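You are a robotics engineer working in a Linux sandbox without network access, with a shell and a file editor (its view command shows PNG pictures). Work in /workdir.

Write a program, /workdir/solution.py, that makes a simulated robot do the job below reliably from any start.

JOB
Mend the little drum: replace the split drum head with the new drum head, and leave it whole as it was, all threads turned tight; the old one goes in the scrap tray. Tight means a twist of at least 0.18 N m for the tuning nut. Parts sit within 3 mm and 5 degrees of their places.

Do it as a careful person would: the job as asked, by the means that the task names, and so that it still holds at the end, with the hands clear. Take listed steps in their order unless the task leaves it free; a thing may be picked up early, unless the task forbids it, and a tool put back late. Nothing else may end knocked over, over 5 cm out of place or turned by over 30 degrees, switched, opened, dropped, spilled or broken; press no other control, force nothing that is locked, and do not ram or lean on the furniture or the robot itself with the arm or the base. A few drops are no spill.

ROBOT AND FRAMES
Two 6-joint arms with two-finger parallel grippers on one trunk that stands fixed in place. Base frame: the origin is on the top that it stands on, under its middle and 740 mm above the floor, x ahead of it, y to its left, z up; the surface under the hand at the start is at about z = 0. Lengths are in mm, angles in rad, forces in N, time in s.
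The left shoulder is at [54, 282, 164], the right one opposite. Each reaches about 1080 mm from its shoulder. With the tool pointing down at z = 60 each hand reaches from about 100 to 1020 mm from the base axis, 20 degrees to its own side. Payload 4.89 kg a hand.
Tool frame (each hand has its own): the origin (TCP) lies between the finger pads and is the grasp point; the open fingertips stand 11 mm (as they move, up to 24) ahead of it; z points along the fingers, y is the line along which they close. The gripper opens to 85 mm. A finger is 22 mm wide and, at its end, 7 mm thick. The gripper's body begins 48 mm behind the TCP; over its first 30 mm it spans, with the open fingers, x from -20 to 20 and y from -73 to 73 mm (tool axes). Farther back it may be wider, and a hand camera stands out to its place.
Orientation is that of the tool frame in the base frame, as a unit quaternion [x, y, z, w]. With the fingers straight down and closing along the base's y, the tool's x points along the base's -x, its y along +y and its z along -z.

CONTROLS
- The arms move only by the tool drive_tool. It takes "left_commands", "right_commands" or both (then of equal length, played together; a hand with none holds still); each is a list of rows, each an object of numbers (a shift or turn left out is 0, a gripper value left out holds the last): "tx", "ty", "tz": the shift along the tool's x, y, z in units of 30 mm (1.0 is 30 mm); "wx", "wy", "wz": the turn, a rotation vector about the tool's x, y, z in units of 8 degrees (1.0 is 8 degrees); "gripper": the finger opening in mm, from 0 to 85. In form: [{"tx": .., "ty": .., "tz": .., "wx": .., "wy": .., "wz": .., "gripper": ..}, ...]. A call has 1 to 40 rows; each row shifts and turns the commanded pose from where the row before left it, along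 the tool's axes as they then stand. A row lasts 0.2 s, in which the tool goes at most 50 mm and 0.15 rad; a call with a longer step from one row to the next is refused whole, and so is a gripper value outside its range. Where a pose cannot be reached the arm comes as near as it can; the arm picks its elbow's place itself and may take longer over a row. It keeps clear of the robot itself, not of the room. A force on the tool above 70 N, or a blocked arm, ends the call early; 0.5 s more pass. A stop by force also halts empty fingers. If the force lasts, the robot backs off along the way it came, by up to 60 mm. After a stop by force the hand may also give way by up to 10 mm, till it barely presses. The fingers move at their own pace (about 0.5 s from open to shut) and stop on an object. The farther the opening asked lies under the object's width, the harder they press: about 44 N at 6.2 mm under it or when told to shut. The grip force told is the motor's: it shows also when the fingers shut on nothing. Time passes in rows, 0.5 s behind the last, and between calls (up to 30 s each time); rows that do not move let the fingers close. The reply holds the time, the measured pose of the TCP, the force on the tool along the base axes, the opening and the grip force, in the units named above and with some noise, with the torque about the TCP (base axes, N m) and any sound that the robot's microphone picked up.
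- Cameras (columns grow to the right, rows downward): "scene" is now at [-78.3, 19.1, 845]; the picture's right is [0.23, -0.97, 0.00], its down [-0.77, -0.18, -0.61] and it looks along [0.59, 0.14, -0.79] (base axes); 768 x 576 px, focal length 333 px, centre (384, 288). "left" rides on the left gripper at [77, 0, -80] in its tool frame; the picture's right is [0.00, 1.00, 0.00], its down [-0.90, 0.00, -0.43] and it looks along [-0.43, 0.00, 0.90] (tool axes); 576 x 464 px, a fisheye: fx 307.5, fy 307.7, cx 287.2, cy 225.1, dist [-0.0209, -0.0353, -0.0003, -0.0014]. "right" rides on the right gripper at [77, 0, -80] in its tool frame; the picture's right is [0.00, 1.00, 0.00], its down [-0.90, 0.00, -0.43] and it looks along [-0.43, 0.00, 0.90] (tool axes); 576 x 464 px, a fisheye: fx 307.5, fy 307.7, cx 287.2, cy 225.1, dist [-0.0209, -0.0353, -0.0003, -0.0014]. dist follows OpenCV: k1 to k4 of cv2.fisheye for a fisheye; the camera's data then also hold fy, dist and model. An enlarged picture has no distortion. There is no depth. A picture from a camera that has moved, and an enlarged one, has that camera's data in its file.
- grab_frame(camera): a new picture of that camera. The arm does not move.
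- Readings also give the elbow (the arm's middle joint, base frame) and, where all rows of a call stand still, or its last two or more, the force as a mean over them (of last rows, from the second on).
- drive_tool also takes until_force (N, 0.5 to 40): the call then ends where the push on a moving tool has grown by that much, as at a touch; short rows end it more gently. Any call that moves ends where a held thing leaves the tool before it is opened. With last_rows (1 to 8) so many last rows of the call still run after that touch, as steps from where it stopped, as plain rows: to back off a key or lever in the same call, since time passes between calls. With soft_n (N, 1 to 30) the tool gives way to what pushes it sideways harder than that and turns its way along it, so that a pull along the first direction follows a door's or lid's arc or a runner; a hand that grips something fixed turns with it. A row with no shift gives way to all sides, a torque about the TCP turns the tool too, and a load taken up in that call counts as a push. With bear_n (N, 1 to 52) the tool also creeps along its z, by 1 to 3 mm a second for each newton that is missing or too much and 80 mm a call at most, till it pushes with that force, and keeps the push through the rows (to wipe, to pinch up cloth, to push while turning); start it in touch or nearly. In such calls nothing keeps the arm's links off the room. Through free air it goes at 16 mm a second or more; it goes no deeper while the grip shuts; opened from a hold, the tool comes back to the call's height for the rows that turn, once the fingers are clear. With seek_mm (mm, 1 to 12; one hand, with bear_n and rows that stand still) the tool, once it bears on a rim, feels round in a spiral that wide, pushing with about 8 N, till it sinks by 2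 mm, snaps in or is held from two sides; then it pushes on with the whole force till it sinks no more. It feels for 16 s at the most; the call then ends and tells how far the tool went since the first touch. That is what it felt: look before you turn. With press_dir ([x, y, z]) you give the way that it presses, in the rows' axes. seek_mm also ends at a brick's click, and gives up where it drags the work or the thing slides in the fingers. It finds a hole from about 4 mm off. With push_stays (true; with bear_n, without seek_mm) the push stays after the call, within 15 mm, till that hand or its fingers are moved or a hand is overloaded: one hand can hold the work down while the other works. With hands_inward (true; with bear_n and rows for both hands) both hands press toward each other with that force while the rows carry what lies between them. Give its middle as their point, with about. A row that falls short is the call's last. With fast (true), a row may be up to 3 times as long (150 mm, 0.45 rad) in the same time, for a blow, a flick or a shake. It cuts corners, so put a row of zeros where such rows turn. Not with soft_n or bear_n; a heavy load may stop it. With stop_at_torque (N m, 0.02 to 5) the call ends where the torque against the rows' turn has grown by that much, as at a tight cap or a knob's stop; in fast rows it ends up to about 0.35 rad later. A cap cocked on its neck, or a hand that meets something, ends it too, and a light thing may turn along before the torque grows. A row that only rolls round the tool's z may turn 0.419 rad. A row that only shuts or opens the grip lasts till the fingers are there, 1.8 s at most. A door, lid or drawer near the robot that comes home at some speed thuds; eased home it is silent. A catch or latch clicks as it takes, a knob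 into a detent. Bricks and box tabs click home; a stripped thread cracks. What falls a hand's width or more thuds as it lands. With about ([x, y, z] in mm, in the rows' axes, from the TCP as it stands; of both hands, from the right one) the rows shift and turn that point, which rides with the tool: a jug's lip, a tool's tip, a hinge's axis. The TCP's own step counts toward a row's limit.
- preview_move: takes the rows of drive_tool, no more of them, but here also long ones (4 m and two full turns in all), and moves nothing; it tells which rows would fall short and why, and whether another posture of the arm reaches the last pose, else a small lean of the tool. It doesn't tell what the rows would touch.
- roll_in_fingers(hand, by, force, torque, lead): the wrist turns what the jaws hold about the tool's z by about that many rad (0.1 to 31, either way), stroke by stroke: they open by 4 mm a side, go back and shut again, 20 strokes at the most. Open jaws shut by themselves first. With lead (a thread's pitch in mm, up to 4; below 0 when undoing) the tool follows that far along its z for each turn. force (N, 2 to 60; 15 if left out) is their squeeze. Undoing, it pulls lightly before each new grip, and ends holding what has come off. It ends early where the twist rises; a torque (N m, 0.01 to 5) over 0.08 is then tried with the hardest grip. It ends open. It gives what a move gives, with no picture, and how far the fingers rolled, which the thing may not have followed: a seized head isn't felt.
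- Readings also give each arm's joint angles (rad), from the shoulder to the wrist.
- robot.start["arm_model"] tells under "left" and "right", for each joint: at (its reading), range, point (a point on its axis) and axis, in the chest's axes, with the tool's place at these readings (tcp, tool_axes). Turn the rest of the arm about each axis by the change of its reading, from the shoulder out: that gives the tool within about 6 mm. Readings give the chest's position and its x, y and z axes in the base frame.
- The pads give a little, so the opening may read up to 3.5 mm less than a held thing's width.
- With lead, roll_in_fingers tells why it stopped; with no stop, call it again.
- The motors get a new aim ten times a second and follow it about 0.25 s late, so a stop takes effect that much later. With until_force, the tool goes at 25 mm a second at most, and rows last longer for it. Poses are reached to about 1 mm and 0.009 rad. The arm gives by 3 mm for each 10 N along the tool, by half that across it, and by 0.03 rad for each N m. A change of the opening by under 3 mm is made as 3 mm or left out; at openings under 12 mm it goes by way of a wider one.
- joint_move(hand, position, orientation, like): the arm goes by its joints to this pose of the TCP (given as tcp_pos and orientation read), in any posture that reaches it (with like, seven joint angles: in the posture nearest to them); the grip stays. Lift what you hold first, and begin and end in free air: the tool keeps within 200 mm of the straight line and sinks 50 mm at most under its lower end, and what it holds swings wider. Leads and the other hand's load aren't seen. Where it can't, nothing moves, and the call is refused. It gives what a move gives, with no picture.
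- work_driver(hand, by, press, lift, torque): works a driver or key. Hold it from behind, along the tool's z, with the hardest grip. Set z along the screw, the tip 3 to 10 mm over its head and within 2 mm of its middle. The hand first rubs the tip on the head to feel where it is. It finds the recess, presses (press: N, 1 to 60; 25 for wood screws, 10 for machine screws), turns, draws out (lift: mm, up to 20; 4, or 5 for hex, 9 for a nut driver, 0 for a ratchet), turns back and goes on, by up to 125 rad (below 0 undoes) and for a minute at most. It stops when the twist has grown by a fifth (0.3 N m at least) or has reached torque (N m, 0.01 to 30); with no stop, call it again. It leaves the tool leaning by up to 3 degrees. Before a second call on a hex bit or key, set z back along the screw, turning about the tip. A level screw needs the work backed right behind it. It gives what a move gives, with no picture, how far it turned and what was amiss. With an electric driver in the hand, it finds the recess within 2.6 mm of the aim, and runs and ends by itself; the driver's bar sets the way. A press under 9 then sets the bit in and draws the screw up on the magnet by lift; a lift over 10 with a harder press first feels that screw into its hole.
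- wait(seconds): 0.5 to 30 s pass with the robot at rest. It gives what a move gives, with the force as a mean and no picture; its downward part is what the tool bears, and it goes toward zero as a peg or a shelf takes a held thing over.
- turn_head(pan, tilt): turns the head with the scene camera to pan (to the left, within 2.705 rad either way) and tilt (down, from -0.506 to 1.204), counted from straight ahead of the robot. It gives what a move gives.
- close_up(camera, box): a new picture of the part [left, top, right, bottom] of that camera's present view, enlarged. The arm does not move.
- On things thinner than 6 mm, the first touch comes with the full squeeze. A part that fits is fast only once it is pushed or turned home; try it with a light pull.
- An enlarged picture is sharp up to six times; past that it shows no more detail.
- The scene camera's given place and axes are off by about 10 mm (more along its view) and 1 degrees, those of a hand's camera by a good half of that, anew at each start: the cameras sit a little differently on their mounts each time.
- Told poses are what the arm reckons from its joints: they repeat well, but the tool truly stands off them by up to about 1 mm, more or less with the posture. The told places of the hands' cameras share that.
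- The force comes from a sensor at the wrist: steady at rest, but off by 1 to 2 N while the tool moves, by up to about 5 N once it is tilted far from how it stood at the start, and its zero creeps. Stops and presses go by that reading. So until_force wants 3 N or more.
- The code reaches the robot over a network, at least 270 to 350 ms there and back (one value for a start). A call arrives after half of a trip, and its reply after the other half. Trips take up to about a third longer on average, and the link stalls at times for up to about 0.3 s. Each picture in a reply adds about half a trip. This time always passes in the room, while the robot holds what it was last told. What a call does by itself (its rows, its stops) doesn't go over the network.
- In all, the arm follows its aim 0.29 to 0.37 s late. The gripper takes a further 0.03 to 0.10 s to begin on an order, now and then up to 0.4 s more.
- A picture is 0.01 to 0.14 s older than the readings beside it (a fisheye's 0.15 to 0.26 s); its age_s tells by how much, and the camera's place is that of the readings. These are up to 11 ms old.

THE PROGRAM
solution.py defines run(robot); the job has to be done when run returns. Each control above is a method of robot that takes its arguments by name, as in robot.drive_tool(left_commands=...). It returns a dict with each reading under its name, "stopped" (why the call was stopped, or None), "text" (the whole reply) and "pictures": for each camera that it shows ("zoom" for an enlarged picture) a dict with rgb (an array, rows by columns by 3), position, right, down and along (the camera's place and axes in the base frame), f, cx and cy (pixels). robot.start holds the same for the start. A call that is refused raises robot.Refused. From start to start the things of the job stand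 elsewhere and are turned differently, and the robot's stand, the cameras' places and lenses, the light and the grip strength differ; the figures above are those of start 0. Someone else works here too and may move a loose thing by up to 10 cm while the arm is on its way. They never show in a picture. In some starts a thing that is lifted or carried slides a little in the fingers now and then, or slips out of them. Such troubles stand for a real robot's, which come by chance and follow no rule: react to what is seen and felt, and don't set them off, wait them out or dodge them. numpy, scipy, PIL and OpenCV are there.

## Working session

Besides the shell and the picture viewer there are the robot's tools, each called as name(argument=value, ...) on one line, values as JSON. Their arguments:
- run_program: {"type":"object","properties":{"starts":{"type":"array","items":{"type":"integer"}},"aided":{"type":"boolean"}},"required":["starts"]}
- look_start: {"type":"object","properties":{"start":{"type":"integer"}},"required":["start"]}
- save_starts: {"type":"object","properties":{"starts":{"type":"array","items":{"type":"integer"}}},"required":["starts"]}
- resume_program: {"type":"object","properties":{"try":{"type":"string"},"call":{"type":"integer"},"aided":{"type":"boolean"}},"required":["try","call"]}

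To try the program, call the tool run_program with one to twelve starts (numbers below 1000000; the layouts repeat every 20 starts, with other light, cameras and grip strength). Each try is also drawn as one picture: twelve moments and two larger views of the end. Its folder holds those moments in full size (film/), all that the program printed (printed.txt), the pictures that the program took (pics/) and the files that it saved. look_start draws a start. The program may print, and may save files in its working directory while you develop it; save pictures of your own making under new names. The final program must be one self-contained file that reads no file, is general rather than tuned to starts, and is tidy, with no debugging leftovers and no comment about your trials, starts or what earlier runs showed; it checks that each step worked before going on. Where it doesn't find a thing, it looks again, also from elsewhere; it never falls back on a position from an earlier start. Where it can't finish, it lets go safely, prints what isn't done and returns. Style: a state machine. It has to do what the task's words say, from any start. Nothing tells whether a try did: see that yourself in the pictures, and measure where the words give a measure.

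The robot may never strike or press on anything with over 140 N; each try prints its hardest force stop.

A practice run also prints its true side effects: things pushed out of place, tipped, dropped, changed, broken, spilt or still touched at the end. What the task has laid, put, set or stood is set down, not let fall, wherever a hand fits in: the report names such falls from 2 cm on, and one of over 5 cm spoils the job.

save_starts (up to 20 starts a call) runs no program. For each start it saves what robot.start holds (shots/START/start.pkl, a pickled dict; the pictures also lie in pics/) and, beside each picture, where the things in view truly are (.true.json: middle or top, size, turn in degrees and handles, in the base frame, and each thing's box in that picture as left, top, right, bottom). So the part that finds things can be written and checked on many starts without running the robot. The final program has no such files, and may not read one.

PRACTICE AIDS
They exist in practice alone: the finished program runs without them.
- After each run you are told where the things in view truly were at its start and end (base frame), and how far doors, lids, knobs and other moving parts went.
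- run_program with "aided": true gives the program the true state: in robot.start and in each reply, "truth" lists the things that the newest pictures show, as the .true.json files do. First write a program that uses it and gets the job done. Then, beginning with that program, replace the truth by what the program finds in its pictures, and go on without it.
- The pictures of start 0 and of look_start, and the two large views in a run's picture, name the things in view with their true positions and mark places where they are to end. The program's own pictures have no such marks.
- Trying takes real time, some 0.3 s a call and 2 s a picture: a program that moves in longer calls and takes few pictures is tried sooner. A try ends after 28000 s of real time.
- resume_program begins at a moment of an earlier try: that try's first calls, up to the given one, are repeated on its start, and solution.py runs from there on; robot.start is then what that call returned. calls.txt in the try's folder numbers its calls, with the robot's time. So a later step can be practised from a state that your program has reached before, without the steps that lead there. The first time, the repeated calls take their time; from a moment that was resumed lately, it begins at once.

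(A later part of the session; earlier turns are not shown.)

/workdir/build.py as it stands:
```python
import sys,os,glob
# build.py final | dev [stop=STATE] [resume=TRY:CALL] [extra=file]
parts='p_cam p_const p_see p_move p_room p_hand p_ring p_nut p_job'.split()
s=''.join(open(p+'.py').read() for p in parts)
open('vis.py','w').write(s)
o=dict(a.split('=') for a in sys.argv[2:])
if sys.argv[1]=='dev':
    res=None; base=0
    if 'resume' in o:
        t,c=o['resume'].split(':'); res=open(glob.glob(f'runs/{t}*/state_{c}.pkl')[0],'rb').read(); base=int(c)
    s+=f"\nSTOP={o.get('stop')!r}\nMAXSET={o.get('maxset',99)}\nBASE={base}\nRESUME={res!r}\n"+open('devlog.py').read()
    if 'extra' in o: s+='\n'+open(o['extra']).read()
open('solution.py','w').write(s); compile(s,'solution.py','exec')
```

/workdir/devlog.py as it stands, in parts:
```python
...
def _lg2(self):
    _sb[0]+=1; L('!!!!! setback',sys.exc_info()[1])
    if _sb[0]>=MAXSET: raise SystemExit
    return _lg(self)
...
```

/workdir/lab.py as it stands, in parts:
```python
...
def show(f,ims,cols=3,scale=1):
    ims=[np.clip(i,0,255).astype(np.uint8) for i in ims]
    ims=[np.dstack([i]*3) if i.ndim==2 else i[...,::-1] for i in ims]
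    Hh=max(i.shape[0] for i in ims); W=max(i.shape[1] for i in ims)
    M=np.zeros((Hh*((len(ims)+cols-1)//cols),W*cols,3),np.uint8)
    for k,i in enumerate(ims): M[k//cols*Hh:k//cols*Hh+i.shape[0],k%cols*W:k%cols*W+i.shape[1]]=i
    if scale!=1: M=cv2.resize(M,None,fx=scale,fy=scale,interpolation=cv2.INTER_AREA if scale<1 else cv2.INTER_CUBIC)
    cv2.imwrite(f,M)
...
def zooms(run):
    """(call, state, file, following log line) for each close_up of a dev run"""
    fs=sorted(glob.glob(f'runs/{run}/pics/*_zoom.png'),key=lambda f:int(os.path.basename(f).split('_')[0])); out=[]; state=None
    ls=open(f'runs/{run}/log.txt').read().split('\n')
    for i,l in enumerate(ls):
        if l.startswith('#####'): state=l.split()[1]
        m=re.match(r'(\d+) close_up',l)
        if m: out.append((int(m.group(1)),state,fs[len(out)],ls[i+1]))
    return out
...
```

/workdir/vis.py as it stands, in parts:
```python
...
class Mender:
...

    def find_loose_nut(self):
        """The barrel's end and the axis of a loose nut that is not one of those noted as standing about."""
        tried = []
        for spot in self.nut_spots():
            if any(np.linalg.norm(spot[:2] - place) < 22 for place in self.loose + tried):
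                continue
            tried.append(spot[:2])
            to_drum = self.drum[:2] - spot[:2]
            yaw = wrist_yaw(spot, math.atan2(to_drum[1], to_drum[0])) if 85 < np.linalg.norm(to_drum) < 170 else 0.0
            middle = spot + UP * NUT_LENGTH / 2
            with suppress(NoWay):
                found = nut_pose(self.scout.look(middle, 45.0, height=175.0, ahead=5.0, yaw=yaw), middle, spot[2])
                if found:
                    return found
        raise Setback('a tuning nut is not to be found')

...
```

run_program(starts=[0,2,3,7,9,11,12,14,15,17,18,19], aided=true)

```text
start 0: the program ran to its end; ended at 323 s after 187 calls; force stops 0; side effects: none; picture: runs/029_start0/film.png
truly, at the start (base frame, mm): drum shell middle [397.0, 55.0, 58.0], turned -74.0 degrees; new drum head middle [251.0, 324.0, 37.0], turned 164.0 degrees; drum hoop middle [398.0, 56.0, 106.0], turned -74.0 degrees; tuning nut middle [486.0, 81.0, 113.0], turned -74.0 degrees; tuning nut middle [310.0, 125.0, 113.0], turned -74.0 degrees; tuning nut middle [359.0, -50.0, 113.0], turned -74.0 degrees; split drum head middle [385.0, 52.0, 95.0], turned -74.0 degrees; scrap top [400.0, -230.0, 4.0], turned -90.0 degrees; drum leaflet middle [657.0, 150.0, 133.0], turned -95.0 degrees; stock box middle [760.0, 450.0, 28.0], turned -89.0 degrees; scrap tray middle [400.0, -230.0, 15.0], turned -90.0 degrees; single sleeve middle [688.0, -452.0, 10.0], turned -89.0 degrees; single sleeve middle [693.0, -447.0, 6.0], turned -89.0 degrees; single sleeve middle [693.0, -454.0, 2.0], turned -93.0 degrees
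truly, at the end (base frame, mm): drum shell middle [398.0, 56.0, 58.0], turned -75.0 degrees; new drum head middle [251.0, 324.0, 37.0], turned 164.0 degrees; drum hoop middle [399.0, 56.0, 106.0], turned -75.0 degrees; tuning nut middle [504.0, 105.0, 12.0], turned -102.0 degrees; tuning nut middle [311.0, 126.0, 113.0], turned -75.0 degrees; tuning nut middle [359.0, -49.0, 113.0], turned -75.0 degrees; split drum head middle [386.0, 52.0, 95.0], turned -75.0 degrees; scrap top [400.0, -230.0, 4.0], turned -90.0 degrees; scrap tray middle [400.0, -230.0, 15.0], turned -90.0 degrees
Setback while taking the tuning nuts off: injected drop.
Setback while taking the tuning nuts off: a tuning nut is not to be found.
Setback while taking the tuning nuts off: a tuning nut is not to be found.
Setback while taking the tuning nuts off: a tuning nut is not to be found.
Setback while taking the tuning nuts off: a tuning nut is not to be found.

start 2: the program ran to its end; ended at 513 s after 278 calls; force stops 0; side effects: none; picture: runs/029_start2/film.png
truly, at the start (base frame, mm): drum shell middle [410.0, 26.0, 58.0], turned -111.0 degrees; new drum head middle [384.0, 277.0, 37.0], turned 169.0 degrees; drum hoop middle [411.0, 26.0, 106.0], turned -111.0 degrees; tuning nut middle [496.0, -8.0, 113.0], turned -111.0 degrees; tuning nut middle [383.0, 134.0, 113.0], turned -111.0 degrees; tuning nut middle [316.0, -35.0, 113.0], turned -111.0 degrees; split drum head middle [398.0, 30.0, 95.0], turned -111.0 degrees; scrap top [350.0, -280.0, 4.0], turned -90.0 degrees; drum leaflet middle [665.0, -30.0, 133.0], turned -92.0 degrees; stock box middle [710.0, 400.0, 28.0], turned -89.0 degrees; scrap tray middle [350.0, -280.0, 15.0], turned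 -90.0 degrees
truly, at the end (base frame, mm): drum shell middle [411.0, 27.0, 58.0], turned -112.0 degrees; new drum head middle [385.0, 297.0, 37.0], turned 168.0 degrees; drum hoop middle [412.0, 26.0, 106.0], turned -112.0 degrees; tuning nut middle [519.0, 461.0, 14.0], turned 1.0 degrees; tuning nut middle [361.0, 198.0, 10.0], turned 123.0 degrees; tuning nut middle [317.0, -34.0, 113.0], turned -112.0 degrees; split drum head middle [399.0, 31.0, 95.0], turned -112.0 degrees; scrap top [350.0, -280.0, 4.0], turned -90.0 degrees; stock box middle [710.0, 400.0, 28.0], turned -89.0 degrees; pencil middle [725.0, 580.0, 3.0], turned -70.0 degrees; round block middle [384.0, 277.0, 21.0], turned 169.0 degrees; single sleeve middle [638.0, -501.0, 10.0], turned -89.0 degrees; single sleeve middle [643.0, -497.0, 6.0], turned -89.0 degrees; single sleeve middle [644.0, -504.0, 2.0], turned -93.0 degrees
Setback while taking the tuning nuts off: injected drop.
Setback while taking the tuning nuts off: injected drop.
Setback while taking the tuning nuts off: a tuning nut is not to be found.
Setback while taking the tuning nuts off: a tuning nut is not to be found.
Setback while taking the tuning nuts off: a tuning nut is not to be found.
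Setback while taking the tuning nuts off: a tuning nut is not to be found.

start 3: the program ran to its end; ended at 521 s after 242 calls; force stops 0; side effects: none; picture: runs/029_start3/film.png
truly, at the start (base frame, mm): drum shell middle [327.0, 164.0, 58.0], turned -57.0 degrees; new drum head middle [306.0, 448.0, 37.0], turned 169.0 degrees; drum hoop middle [328.0, 165.0, 106.0], turned -57.0 degrees; tuning nut middle [405.0, 214.0, 113.0], turned -57.0 degrees; tuning nut middle [223.0, 206.0, 113.0], turned -57.0 degrees; tuning nut middle [321.0, 52.0, 113.0], turned -57.0 degrees; split drum head middle [316.0, 157.0, 95.0], turned -57.0 degrees; scrap top [350.0, -130.0, 4.0], turned -90.0 degrees; drum leaflet middle [634.0, 145.0, 133.0], turned -104.0 degrees; stock box middle [710.0, 550.0, 28.0], turned -89.0 degrees; scrap tray middle [350.0, -130.0, 15.0], turned -90.0 degrees; pencil middle [725.0, 730.0, 3.0], turned -70.0 degrees
truly, at the end (base frame, mm): drum shell middle [326.0, 164.0, 58.0], turned -57.0 degrees; new drum head middle [306.0, 448.0, 37.0], turned 169.0 degrees; drum hoop middle [327.0, 164.0, 106.0], turned -57.0 degrees; tuning nut middle [520.0, 519.0, 14.0], turned 60.0 degrees; tuning nut middle [401.0, 659.0, 14.0], turned 174.0 degrees; tuning nut middle [262.0, 1.0, 10.0], turned -68.0 degrees; split drum head middle [315.0, 157.0, 95.0], turned -57.0 degrees; scrap top [350.0, -131.0, 4.0], turned -90.0 degrees; scrap tray middle [350.0, -131.0, 15.0], turned -90.0 degrees; drum leaflet middle [634.0, 145.0, 133.0], turned -104.0 degrees
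Setback while taking the tuning nuts off: injected drop.
Setback while taking the tuning nuts off: injected drop.
Setback while taking the tuning nuts off: injected drop.
Setback while taking the tuning nuts off: the left hand has no way to where it is needed.
Setback while taking the tuning nuts off: the left hand has no way to where it is needed.
Setback while taking the tuning nuts off: the left hand has no way to where it is needed.
Setback while taking the tuning nuts off: the left hand has no way to where it is needed.

start 7: the program ran to its end; ended at 307 s after 187 calls; force stops 0; side effects: none; picture: runs/029_start7/film.png
truly, at the start (base frame, mm): drum shell middle [218.0, 57.0, 58.0], turned -114.0 degrees; new drum head middle [432.0, 346.0, 37.0], turned 174.0 degrees; drum hoop middle [219.0, 57.0, 106.0], turned -114.0 degrees; tuning nut middle [303.0, 19.0, 113.0], turned -114.0 degrees; tuning nut middle [196.0, 167.0, 113.0], turned -114.0 degrees; tuning nut middle [122.0, 1.0, 113.0], turned -114.0 degrees; split drum head middle [207.0, 62.0, 95.0], turned -114.0 degrees; scrap top [400.0, -230.0, 4.0], turned -90.0 degrees; drum leaflet middle [678.0, 118.0, 133.0], turned -96.0 degrees; scrap tray middle [400.0, -230.0, 15.0], turned -90.0 degrees; stock box middle [760.0, 450.0, 28.0], turned -89.0 degrees
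truly, at the end (base frame, mm): drum shell middle [219.0, 57.0, 58.0], turned -114.0 degrees; new drum head middle [432.0, 346.0, 37.0], turned 174.0 degrees; drum hoop middle [220.0, 57.0, 106.0], turned -114.0 degrees; tuning nut middle [293.0, 22.0, 113.0], turned 162.0 degrees; tuning nut middle [197.0, 167.0, 113.0], turned -114.0 degrees; tuning nut middle [122.0, 1.0, 113.0], turned -114.0 degrees; split drum head middle [208.0, 63.0, 95.0], turned -114.0 degrees; scrap top [400.0, -230.0, 4.0], turned -90.0 degrees; round block middle [432.0, 346.0, 21.0], turned 174.0 degrees; drum leaflet middle [678.0, 118.0, 133.0], turned -96.0 degrees; stock box middle [760.0, 450.0, 28.0], turned -89.0 degrees
Setback while taking the tuning nuts off: injected drop.
Setback while taking the tuning nuts off: a tuning nut is not to be found.
Setback while taking the tuning nuts off: a tuning nut is not to be found.
Setback while taking the tuning nuts off: a tuning nut is not to be found.
Setback while taking the tuning nuts off: a tuning nut is not to be found.

start 9: the program ran to its end; ended at 312 s after 187 calls; force stops 0; side effects: none; picture: runs/029_start9/film.png
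truly, at the start (base frame, mm): drum shell middle [493.0, 84.0, 58.0], turned -95.0 degrees; new drum head middle [409.0, 329.0, 37.0], turned -167.0 degrees; drum hoop middle [494.0, 84.0, 106.0], turned -95.0 degrees; tuning nut middle [585.0, 75.0, 113.0], turned -95.0 degrees; tuning nut middle [436.0, 180.0, 113.0], turned -95.0 degrees; tuning nut middle [420.0, -1.0, 113.0], turned -95.0 degrees; split drum head middle [480.0, 85.0, 95.0], turned -95.0 degrees; scrap top [400.0, -230.0, 4.0], turned -90.0 degrees; scrap tray middle [400.0, -230.0, 15.0], turned -90.0 degrees; drum leaflet middle [723.0, 10.0, 133.0], turned -89.0 degrees
truly, at the end (base frame, mm): drum shell middle [493.0, 84.0, 58.0], turned -96.0 degrees; new drum head middle [409.0, 329.0, 37.0], turned -167.0 degrees; drum hoop middle [494.0, 84.0, 106.0], turned -96.0 degrees; tuning nut middle [592.0, 110.0, 14.0], turned 153.0 degrees; tuning nut middle [438.0, 181.0, 113.0], turned -96.0 degrees; tuning nut middle [420.0, 0.0, 113.0], turned -96.0 degrees; split drum head middle [481.0, 85.0, 95.0], turned -96.0 degrees; scrap top [400.0, -230.0, 4.0], turned -90.0 degrees; scrap tray middle [400.0, -230.0, 15.0], turned -90.0 degrees
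Setback while taking the tuning nuts off: injected drop.
Setback while taking the tuning nuts off: a tuning nut is not to be found.
Setback while taking the tuning nuts off: a tuning nut is not to be found.
Setback while taking the tuning nuts off: a tuning nut is not to be found.
Setback while taking the tuning nuts off: a tuning nut is not to be found.

start 11: the program ran to its end; ended at 627 s after 338 calls; force stops 0; side effects: none; picture: runs/029_start11/film.png
truly, at the start (base frame, mm): drum shell middle [184.0, 60.0, 58.0], turned -102.0 degrees; new drum head middle [323.0, 338.0, 37.0], turned -173.0 degrees; drum hoop middle [185.0, 60.0, 106.0], turned -102.0 degrees; tuning nut middle [275.0, 41.0, 113.0], turned -102.0 degrees; tuning nut middle [139.0, 162.0, 113.0], turned -102.0 degrees; tuning nut middle [102.0, -16.0, 113.0], turned -102.0 degrees; split drum head middle [172.0, 63.0, 95.0], turned -102.0 degrees; scrap top [400.0, -230.0, 4.0], turned -90.0 degrees; scrap tray middle [400.0, -230.0, 15.0], turned -90.0 degrees; drum leaflet middle [674.0, 125.0, 133.0], turned -99.0 degrees; single sleeve middle [688.0, -452.0, 10.0], turned -89.0 degrees; single sleeve middle [693.0, -447.0, 6.0], turned -89.0 degrees; single sleeve middle [693.0, -454.0, 2.0], turned -93.0 degrees
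truly, at the end (base frame, mm): drum shell middle [184.0, 62.0, 58.0], turned -102.0 degrees; new drum head middle [323.0, 338.0, 37.0], turned -173.0 degrees; drum hoop middle [185.0, 61.0, 106.0], turned -102.0 degrees; tuning nut middle [520.0, 460.0, 14.0], turned 158.0 degrees; tuning nut middle [381.0, 580.0, 14.0], turned -68.0 degrees; tuning nut middle [125.0, -37.0, 10.0], turned -127.0 degrees; split drum head middle [171.0, 64.0, 95.0], turned -102.0 degrees; scrap top [400.0, -230.0, 4.0], turned -90.0 degrees; scrap tray middle [400.0, -230.0, 15.0], turned -90.0 degrees
Setback while taking the tuning nuts off: injected drop.
Setback while taking the tuning nuts off: injected drop.
Setback while taking the tuning nuts off: injected drop.
Setback while taking the tuning nuts off: the left hand has no way to where it is needed.
Setback while taking the tuning nuts off: the left hand has no way to where it is needed.
Setback while taking the tuning nuts off: the left hand has no way to where it is needed.
Setback while taking the tuning nuts off: the left hand has no way to where it is needed.

start 12: the program ran to its end; ended at 549 s after 290 calls; force stops 0; side effects: none; picture: runs/029_start12/film.png
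truly, at the start (base frame, mm): drum shell middle [370.0, 71.0, 58.0], turned -104.0 degrees; new drum head middle [290.0, 328.0, 37.0], turned -174.0 degrees; drum hoop middle [371.0, 71.0, 106.0], turned -104.0 degrees; tuning nut middle [459.0, 49.0, 113.0], turned -104.0 degrees; tuning nut middle [328.0, 175.0, 113.0], turned -104.0 degrees; tuning nut middle [285.0, -2.0, 113.0], turned -104.0 degrees; split drum head middle [357.0, 74.0, 95.0], turned -104.0 degrees; scrap top [400.0, -230.0, 4.0], turned -90.0 degrees; drum leaflet middle [672.0, 81.0, 133.0], turned -83.0 degrees; scrap tray middle [400.0, -230.0, 15.0], turned -90.0 degrees; stock box middle [760.0, 450.0, 28.0], turned -89.0 degrees
truly, at the end (base frame, mm): drum shell middle [369.0, 71.0, 58.0], turned -103.0 degrees; new drum head middle [290.0, 328.0, 37.0], turned -174.0 degrees; drum hoop middle [370.0, 71.0, 106.0], turned -103.0 degrees; tuning nut middle [360.0, 641.0, 14.0], turned -166.0 degrees; tuning nut middle [541.0, 640.0, 14.0], turned 136.0 degrees; tuning nut middle [461.0, 220.0, 14.0], turned 67.0 degrees; split drum head middle [357.0, 74.0, 95.0], turned -103.0 degrees; scrap top [400.0, -230.0, 4.0], turned -90.0 degrees; drum leaflet middle [672.0, 81.0, 133.0], turned -83.0 degrees; scrap tray middle [400.0, -230.0, 15.0], turned -90.0 degrees
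Setback while taking the tuning nuts off: injected drop.
Setback while taking the tuning nuts off: injected drop.
Setback while taking the tuning nuts off: injected drop.

start 14: the program ran to its end; ended at 309 s after 187 calls; force stops 0; side effects: none; picture: runs/029_start14/film.png
truly, at the start (base frame, mm): drum shell middle [407.0, 165.0, 58.0], turned -77.0 degrees; new drum head middle [477.0, 410.0, 37.0], turned -176.0 degrees; drum hoop middle [408.0, 165.0, 106.0], turned -77.0 degrees; tuning nut middle [497.0, 186.0, 113.0], turned -77.0 degrees; tuning nut middle [323.0, 238.0, 113.0], turned -77.0 degrees; tuning nut middle [365.0, 61.0, 113.0], turned -77.0 degrees; split drum head middle [395.0, 162.0, 95.0], turned -77.0 degrees; scrap top [400.0, -130.0, 4.0], turned -90.0 degrees; scrap tray middle [400.0, -130.0, 15.0], turned -90.0 degrees; drum leaflet middle [707.0, 138.0, 133.0], turned -90.0 degrees
truly, at the end (base frame, mm): drum shell middle [407.0, 165.0, 58.0], turned -77.0 degrees; new drum head middle [477.0, 410.0, 37.0], turned -176.0 degrees; drum hoop middle [408.0, 166.0, 106.0], turned -77.0 degrees; tuning nut middle [599.0, 175.0, 19.0], turned -9.0 degrees; tuning nut middle [323.0, 239.0, 113.0], turned -77.0 degrees; tuning nut middle [365.0, 62.0, 113.0], turned -77.0 degrees; split drum head middle [395.0, 163.0, 95.0], turned -77.0 degrees; scrap top [400.0, -130.0, 4.0], turned -90.0 degrees; scrap tray middle [400.0, -130.0, 15.0], turned -90.0 degrees
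Setback while taking the tuning nuts off: injected drop.
Setback while taking the tuning nuts off: a tuning nut is not to be found.
Setback while taking the tuning nuts off: a tuning nut is not to be found.
Setback while taking the tuning nuts off: a tuning nut is not to be found.
Setback while taking the tuning nuts off: a tuning nut is not to be found.

start 15: the program ran to its end; ended at 394 s after 189 calls; force stops 0; side effects: none; picture: runs/029_start15/film.png
truly, at the start (base frame, mm): drum shell middle [363.0, 128.0, 58.0], turned -103.0 degrees; new drum head middle [324.0, 400.0, 37.0], turned -176.0 degrees; drum hoop middle [364.0, 127.0, 106.0], turned -103.0 degrees; tuning nut middle [453.0, 106.0, 113.0], turned -103.0 degrees; tuning nut middle [321.0, 231.0, 113.0], turned -103.0 degrees; tuning nut middle [278.0, 54.0, 113.0], turned -103.0 degrees; split drum head middle [351.0, 131.0, 95.0], turned -103.0 degrees; scrap top [400.0, -180.0, 4.0], turned -90.0 degrees; drum leaflet middle [672.0, -3.0, 133.0], turned -85.0 degrees; scrap tray middle [400.0, -180.0, 15.0], turned -90.0 degrees; stock box middle [760.0, 500.0, 28.0], turned -89.0 degrees; single sleeve middle [688.0, -402.0, 10.0], turned -89.0 degrees; single sleeve middle [693.0, -397.0, 6.0], turned -89.0 degrees; single sleeve middle [693.0, -404.0, 2.0], turned -93.0 degrees; pencil middle [775.0, 680.0, 3.0], turned -70.0 degrees
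truly, at the end (base frame, mm): drum shell middle [364.0, 128.0, 58.0], turned -103.0 degrees; new drum head middle [324.0, 400.0, 37.0], turned -176.0 degrees; drum hoop middle [365.0, 128.0, 106.0], turned -103.0 degrees; tuning nut middle [441.0, 601.0, 14.0], turned -173.0 degrees; tuning nut middle [341.0, 262.0, 10.0], turned 179.0 degrees; tuning nut middle [279.0, 54.0, 113.0], turned -103.0 degrees; split drum head middle [351.0, 131.0, 95.0], turned -103.0 degrees; scrap top [400.0, -180.0, 4.0], turned -90.0 degrees; drum leaflet middle [672.0, -3.0, 133.0], turned -85.0 degrees
Setback while taking the tuning nuts off: injected drop.
Setback while taking the tuning nuts off: injected drop.
Setback while taking the tuning nuts off: the left hand has no way to where it is needed.
Setback while taking the tuning nuts off: the left hand has no way to where it is needed.
Setback while taking the tuning nuts off: the left hand has no way to where it is needed.
Setback while taking the tuning nuts off: the left hand has no way to where it is needed.

start 17: the program ran to its end; ended at 306 s after 187 calls; force stops 0; side effects: none; picture: runs/029_start17/film.png
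truly, at the start (base frame, mm): drum shell middle [398.0, 101.0, 58.0], turned -112.0 degrees; new drum head middle [419.0, 391.0, 37.0], turned 148.0 degrees; drum hoop middle [398.0, 100.0, 106.0], turned -112.0 degrees; tuning nut middle [483.0, 66.0, 113.0], turned -112.0 degrees; tuning nut middle [371.0, 209.0, 113.0], turned -112.0 degrees; tuning nut middle [303.0, 41.0, 113.0], turned -112.0 degrees; split drum head middle [386.0, 105.0, 95.0], turned -112.0 degrees; scrap top [350.0, -180.0, 4.0], turned -90.0 degrees; drum leaflet middle [660.0, -1.0, 133.0], turned -94.0 degrees; scrap tray middle [350.0, -180.0, 15.0], turned -90.0 degrees; single sleeve middle [638.0, -402.0, 10.0], turned -89.0 degrees
truly, at the end (base frame, mm): drum shell middle [398.0, 100.0, 58.0], turned -113.0 degrees; new drum head middle [419.0, 391.0, 37.0], turned 148.0 degrees; drum hoop middle [399.0, 100.0, 106.0], turned -113.0 degrees; tuning nut middle [473.0, 68.0, 113.0], turned 133.0 degrees; tuning nut middle [373.0, 209.0, 113.0], turned -113.0 degrees; tuning nut middle [303.0, 42.0, 113.0], turned -113.0 degrees; split drum head middle [386.0, 105.0, 95.0], turned -113.0 degrees; scrap top [350.0, -180.0, 4.0], turned -90.0 degrees; scrap tray middle [350.0, -180.0, 15.0], turned -90.0 degrees; single sleeve middle [638.0, -402.0, 10.0], turned -89.0 degrees; single sleeve middle [643.0, -397.0, 6.0], turned -89.0 degrees; single sleeve middle [643.0, -404.0, 2.0], turned -93.0 degrees
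Setback while taking the tuning nuts off: injected drop.
Setback while taking the tuning nuts off: a tuning nut is not to be found.
Setback while taking the tuning nuts off: a tuning nut is not to be found.
Setback while taking the tuning nuts off: a tuning nut is not to be found.
Setback while taking the tuning nuts off: a tuning nut is not to be found.

start 18: the program ran to its end; ended at 562 s after 304 calls; force stops 0; side effects: none; picture: runs/029_start18/film.png
truly, at the start (base frame, mm): drum shell middle [363.0, 101.0, 58.0], turned -89.0 degrees; new drum head middle [285.0, 344.0, 37.0], turned -170.0 degrees; drum hoop middle [364.0, 101.0, 106.0], turned -89.0 degrees; tuning nut middle [456.0, 102.0, 113.0], turned -89.0 degrees; tuning nut middle [297.0, 192.0, 113.0], turned -89.0 degrees; tuning nut middle [299.0, 10.0, 113.0], turned -89.0 degrees; split drum head middle [351.0, 101.0, 95.0], turned -89.0 degrees; scrap top [400.0, -230.0, 4.0], turned -90.0 degrees; drum leaflet middle [695.0, 17.0, 133.0], turned -85.0 degrees; scrap tray middle [400.0, -230.0, 15.0], turned -90.0 degrees
truly, at the end (base frame, mm): drum shell middle [363.0, 102.0, 58.0], turned -90.0 degrees; new drum head middle [285.0, 344.0, 37.0], turned -170.0 degrees; drum hoop middle [364.0, 102.0, 106.0], turned -90.0 degrees; tuning nut middle [380.0, 580.0, 14.0], turned -8.0 degrees; tuning nut middle [174.0, 305.0, 12.0], turned 122.0 degrees; tuning nut middle [299.0, 11.0, 113.0], turned -90.0 degrees; split drum head middle [351.0, 102.0, 95.0], turned -90.0 degrees; scrap top [400.0, -230.0, 4.0], turned -90.0 degrees; scrap tray middle [400.0, -230.0, 15.0], turned -90.0 degrees; drum leaflet middle [695.0, 17.0, 133.0], turned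 -85.0 degrees
Setback while taking the tuning nuts off: injected drop.
Setback while taking the tuning nuts off: the fingers closed on no nut.
Setback while taking the tuning nuts off: injected drop.
Setback while taking the tuning nuts off: a tuning nut is not to be found.
Setback while taking the tuning nuts off: a tuning nut is not to be found.
Setback while taking the tuning nuts off: a tuning nut is not to be found.

start 19: the program ran to its end; ended at 438 s after 213 calls; force stops 0; side effects: none; picture: runs/029_start19/film.png
truly, at the start (base frame, mm): drum shell middle [242.0, 138.0, 58.0], turned -72.0 degrees; new drum head middle [259.0, 397.0, 37.0], turned 159.0 degrees; drum hoop middle [243.0, 138.0, 106.0], turned -72.0 degrees; tuning nut middle [330.0, 167.0, 113.0], turned -72.0 degrees; tuning nut middle [152.0, 204.0, 113.0], turned -72.0 degrees; tuning nut middle [209.0, 31.0, 113.0], turned -72.0 degrees; split drum head middle [230.0, 134.0, 95.0], turned -72.0 degrees; scrap top [350.0, -130.0, 4.0], turned -90.0 degrees; drum leaflet middle [629.0, 105.0, 133.0], turned -95.0 degrees; scrap tray middle [350.0, -130.0, 15.0], turned -90.0 degrees; stock box middle [710.0, 550.0, 28.0], turned -89.0 degrees
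truly, at the end (base frame, mm): drum shell middle [243.0, 139.0, 58.0], turned -71.0 degrees; new drum head middle [259.0, 397.0, 37.0], turned 159.0 degrees; drum hoop middle [244.0, 139.0, 106.0], turned -71.0 degrees; tuning nut middle [340.0, 641.0, 14.0], turned 83.0 degrees; tuning nut middle [134.0, 246.0, 14.0], turned 172.0 degrees; tuning nut middle [211.0, 32.0, 113.0], turned -71.0 degrees; split drum head middle [231.0, 135.0, 95.0], turned -71.0 degrees; scrap top [350.0, -130.0, 4.0], turned -90.0 degrees
Setback while taking the tuning nuts off: injected drop.
Setback while taking the tuning nuts off: injected drop.
Setback while taking the tuning nuts off: the left hand has no way to where it is needed.
Setback while taking the tuning nuts off: the left hand has no way to where it is needed.
Setback while taking the tuning nuts off: the left hand has no way to where it is needed.
Setback while taking the tuning nuts off: the left hand has no way to where it is needed.
```

```bash
cd /workdir && for s in 0 2 3 7 9 11 12 14 15 17 18 19; do echo "== $s"; grep -E "^DROP|find_loose|drag_out None|!!!!!" runs/029_start$s/log.txt | sed 's/array//g; s/!!!!! setback/!/; s/   = //; s/find_loose_nut/found/' | grep -v injected | tr -s ' ' | uniq | cut -c1-70 | head -16 | tr '\n' '|'; echo; done
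```

```text
== 0
DROP -10 1 [476.39 78.27 195.4 ]|! a tuning nut is not to be found|
== 2
DROP -35 -37 [449.86 -29.99 195.9 ]|found [([439.77, -13.37, 111.7 ]), ([-0.7 , 0.7 , 0.16])]|found [([520.69, 462.68, 0. ]), ([0., 0., 1.])]|DROP 12 -1 [384.01 146.72 195.6 ]|! a tuning nut is not to be found|
== 3
DROP -35 18 [364.41 211.03 165.2 ]|found [([364.51, 211.32, 102. ]), ([0., 0., 1.])]|DROP -35 1 [253.13 187.7 195.4 ]|found [([252.33, 188.39, 102. ]), ([0., 0., 1.])]|DROP 12 3 [324.86 41.17 165.7 ]|found [([247.64, -3.8 , 9.7 ]), ([0.95, 0.26, 0.16])]|! the left hand has no way to where it is needed|found [([247.64, -3.8 , 9.7 ]), ([0.95, 0.26, 0.16])]|! the left hand has no way to where it is needed|found [([247.64, -3.8 , 9.7 ]), ([0.95, 0.26, 0.16])]|! the left hand has no way to where it is needed|found [([247.64, -3.4 , 9.7 ]), ([0.95, 0.26, 0.16])]|! the left hand has no way to where it is needed|
== 7
DROP -10 -2 [292.81 21.47 195. ]|! a tuning nut is not to be found|
== 9
DROP 4 35 [592.38 109.74 166. ]|! a tuning nut is not to be found|
== 11
DROP -70 35 [212.93 89.38 195.8 ]|found [([213.36, 88.95, 102. ]), ([0., 0., 1.])]|DROP -10 -26 [169.15 161.59 166.3 ]|found [([180.09, 220.9 , 28. ]), ([-0., -0., -1.])]|found [([396.17, 565.03, 9.7 ]), ([-0.7 , 0.7 , 0.16])]|found [([381.63, 576.97, 0. ]), ([0., 0., 1.])]|DROP 40 -38 [ 47.26 -17.69 195.5 ]|found [([134.97, -46.97, 9.7 ]), ([-0.7 , 0.7 , 0.16])]|! the left hand has no way to where it is needed|found [([134.97, -46.97, 9.7 ]), ([-0.7 , 0.7 , 0.16])]|! the left hand has no way to where it is needed|found [([134.97, -47.37, 9.7 ]), ([-0.7 , 0.7 , 0.16])]|! the left hand has no way to where it is needed|found [([134.97, -47.37, 9.7 ]), ([-0.7 , 0.7 , 0.16])]|! the left hand has no way to where it is needed|
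== 12
DROP 12 -2 [470.07 44.2 195.4 ]|found [([574.69, -7.7 , 9.7 ]), ([-0.17, -0.97, 0.16])]|drag_out None|found [([491.8 , -33.24, 9.7 ]), ([ 0.26, -0.95, 0.16])]|found [([598.25, 621.31, 0. ]), ([0., 0., 1.])]|DROP 12 -32 [357.08 196.05 165.2 ]|found [([356.6 , 195.47, 0. ]), ([0., 0., 1.])]|drag_out None|found [([426.63, 235.62, 0. ]), ([0., 0., 1.])]|DROP -35 2 [311.82 21.97 166.5 ]|found [([311.6 , 22.64, 102. ]), ([0., 0., 1.])]|
== 14
DROP -10 -2 [487.34 182.82 165.6 ]|! a tuning nut is not to be found|
== 15
DROP -10 -39 [433.99 70.58 165.7 ]|found [([434.11, 70.95, 0. ]), ([0., 0., 1.])]|drag_out None|found [([475.07, 1.92, 0. ]), ([0., 0., 1.])]|DROP 4 -32 [350.4 244.23 166.1 ]|found [([348.19, 251.04, 9.7 ]), ([-0.57, 0.81, 0.16])]|! the left hand has no way to where it is needed|found [([348.59, 251.04, 9.7 ]), ([-0.57, 0.81, 0.16])]|! the left hand has no way to where it is needed|found [([348.59, 250.64, 9.7 ]), ([-0.57, 0.81, 0.16])]|! the left hand has no way to where it is needed|found [([348.59, 250.64, 9.7 ]), ([-0.57, 0.81, 0.16])]|! the left hand has no way to where it is needed|
== 17
DROP -10 0 [473.55 68.15 196.1 ]|! a tuning nut is not to be found|
== 18
DROP -70 1 [385.28 103.68 195.6 ]|found [([378.6 , 111.64, 111.7 ]), ([-0.26, 0.95, 0.16])]|found [([378.6 , 580.96, 0. ]), ([0., 0., 1.])]|! the fingers closed on no nut|found [([353.44, 649.45, 28. ]), ([-0., -0., -1.])]|found [([339.81, 650.89, 9.7 ]), ([ 0.85, -0.49, 0.16])]|found [([363.11, 638.32, 0. ]), ([0., 0., 1.])]|DROP 22 -2 [288.66 212.73 194.8 ]|! a tuning nut is not to be found|
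== 19
DROP 22 0 [350.64 176.02 166. ]|found [([346.41, 104.87, 28. ]), ([-0., -0., -1.])]|found [([358.59, 629.51, 9.7 ]), ([-0.85, 0.49, 0.16])]|found [([344.76, 640.75, 0. ]), ([0., 0., 1.])]|DROP 40 -21 [134.85 245.69 165.8 ]|found [([135.24, 247.02, 0. ]), ([0., 0., 1.])]|! the left hand has no way to where it is needed|found [([135.48, 246.77, 0. ]), ([0., 0., 1.])]|! the left hand has no way to where it is needed|found [([135.26, 247.01, 0. ]), ([0., 0., 1.])]|! the left hand has no way to where it is needed|found [([135.39, 246.97, 0. ]), ([0., 0., 1.])]|! the left hand has no way to where it is needed|
```

```bash
cd /workdir && python3 build.py final && cat > t16.py <<'E'
from lab import *
ims=[]
for s in (0,2,7,9,14,17,18,3,11,15,19):
    run=f'029_start{s}'; ls=open(f'runs/{run}/log.txt').read().split('\n')
    k=max(i for i,l in enumerate(ls) if l.startswith('DROP')); call=int(re.match(r'\d+',[l for l in ls[:k] if re.match(r'\d+ ',l)][-1]).group())
    Z=[z for z in zooms(run) if z[0]>call][:2]
    for z in Z[1:]:
        im=cv2.resize(cv2.imread(z[2])[...,::-1],(400,400)); im=np.ascontiguousarray(im); cv2.putText(im,f'{s}:{z[0]}',(5,25),0,0.8,(255,255,0),2); ims.append(im)
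show('v/a.png',ims,cols=4)
E
python3 t16.py
```

```text
(no output)
```

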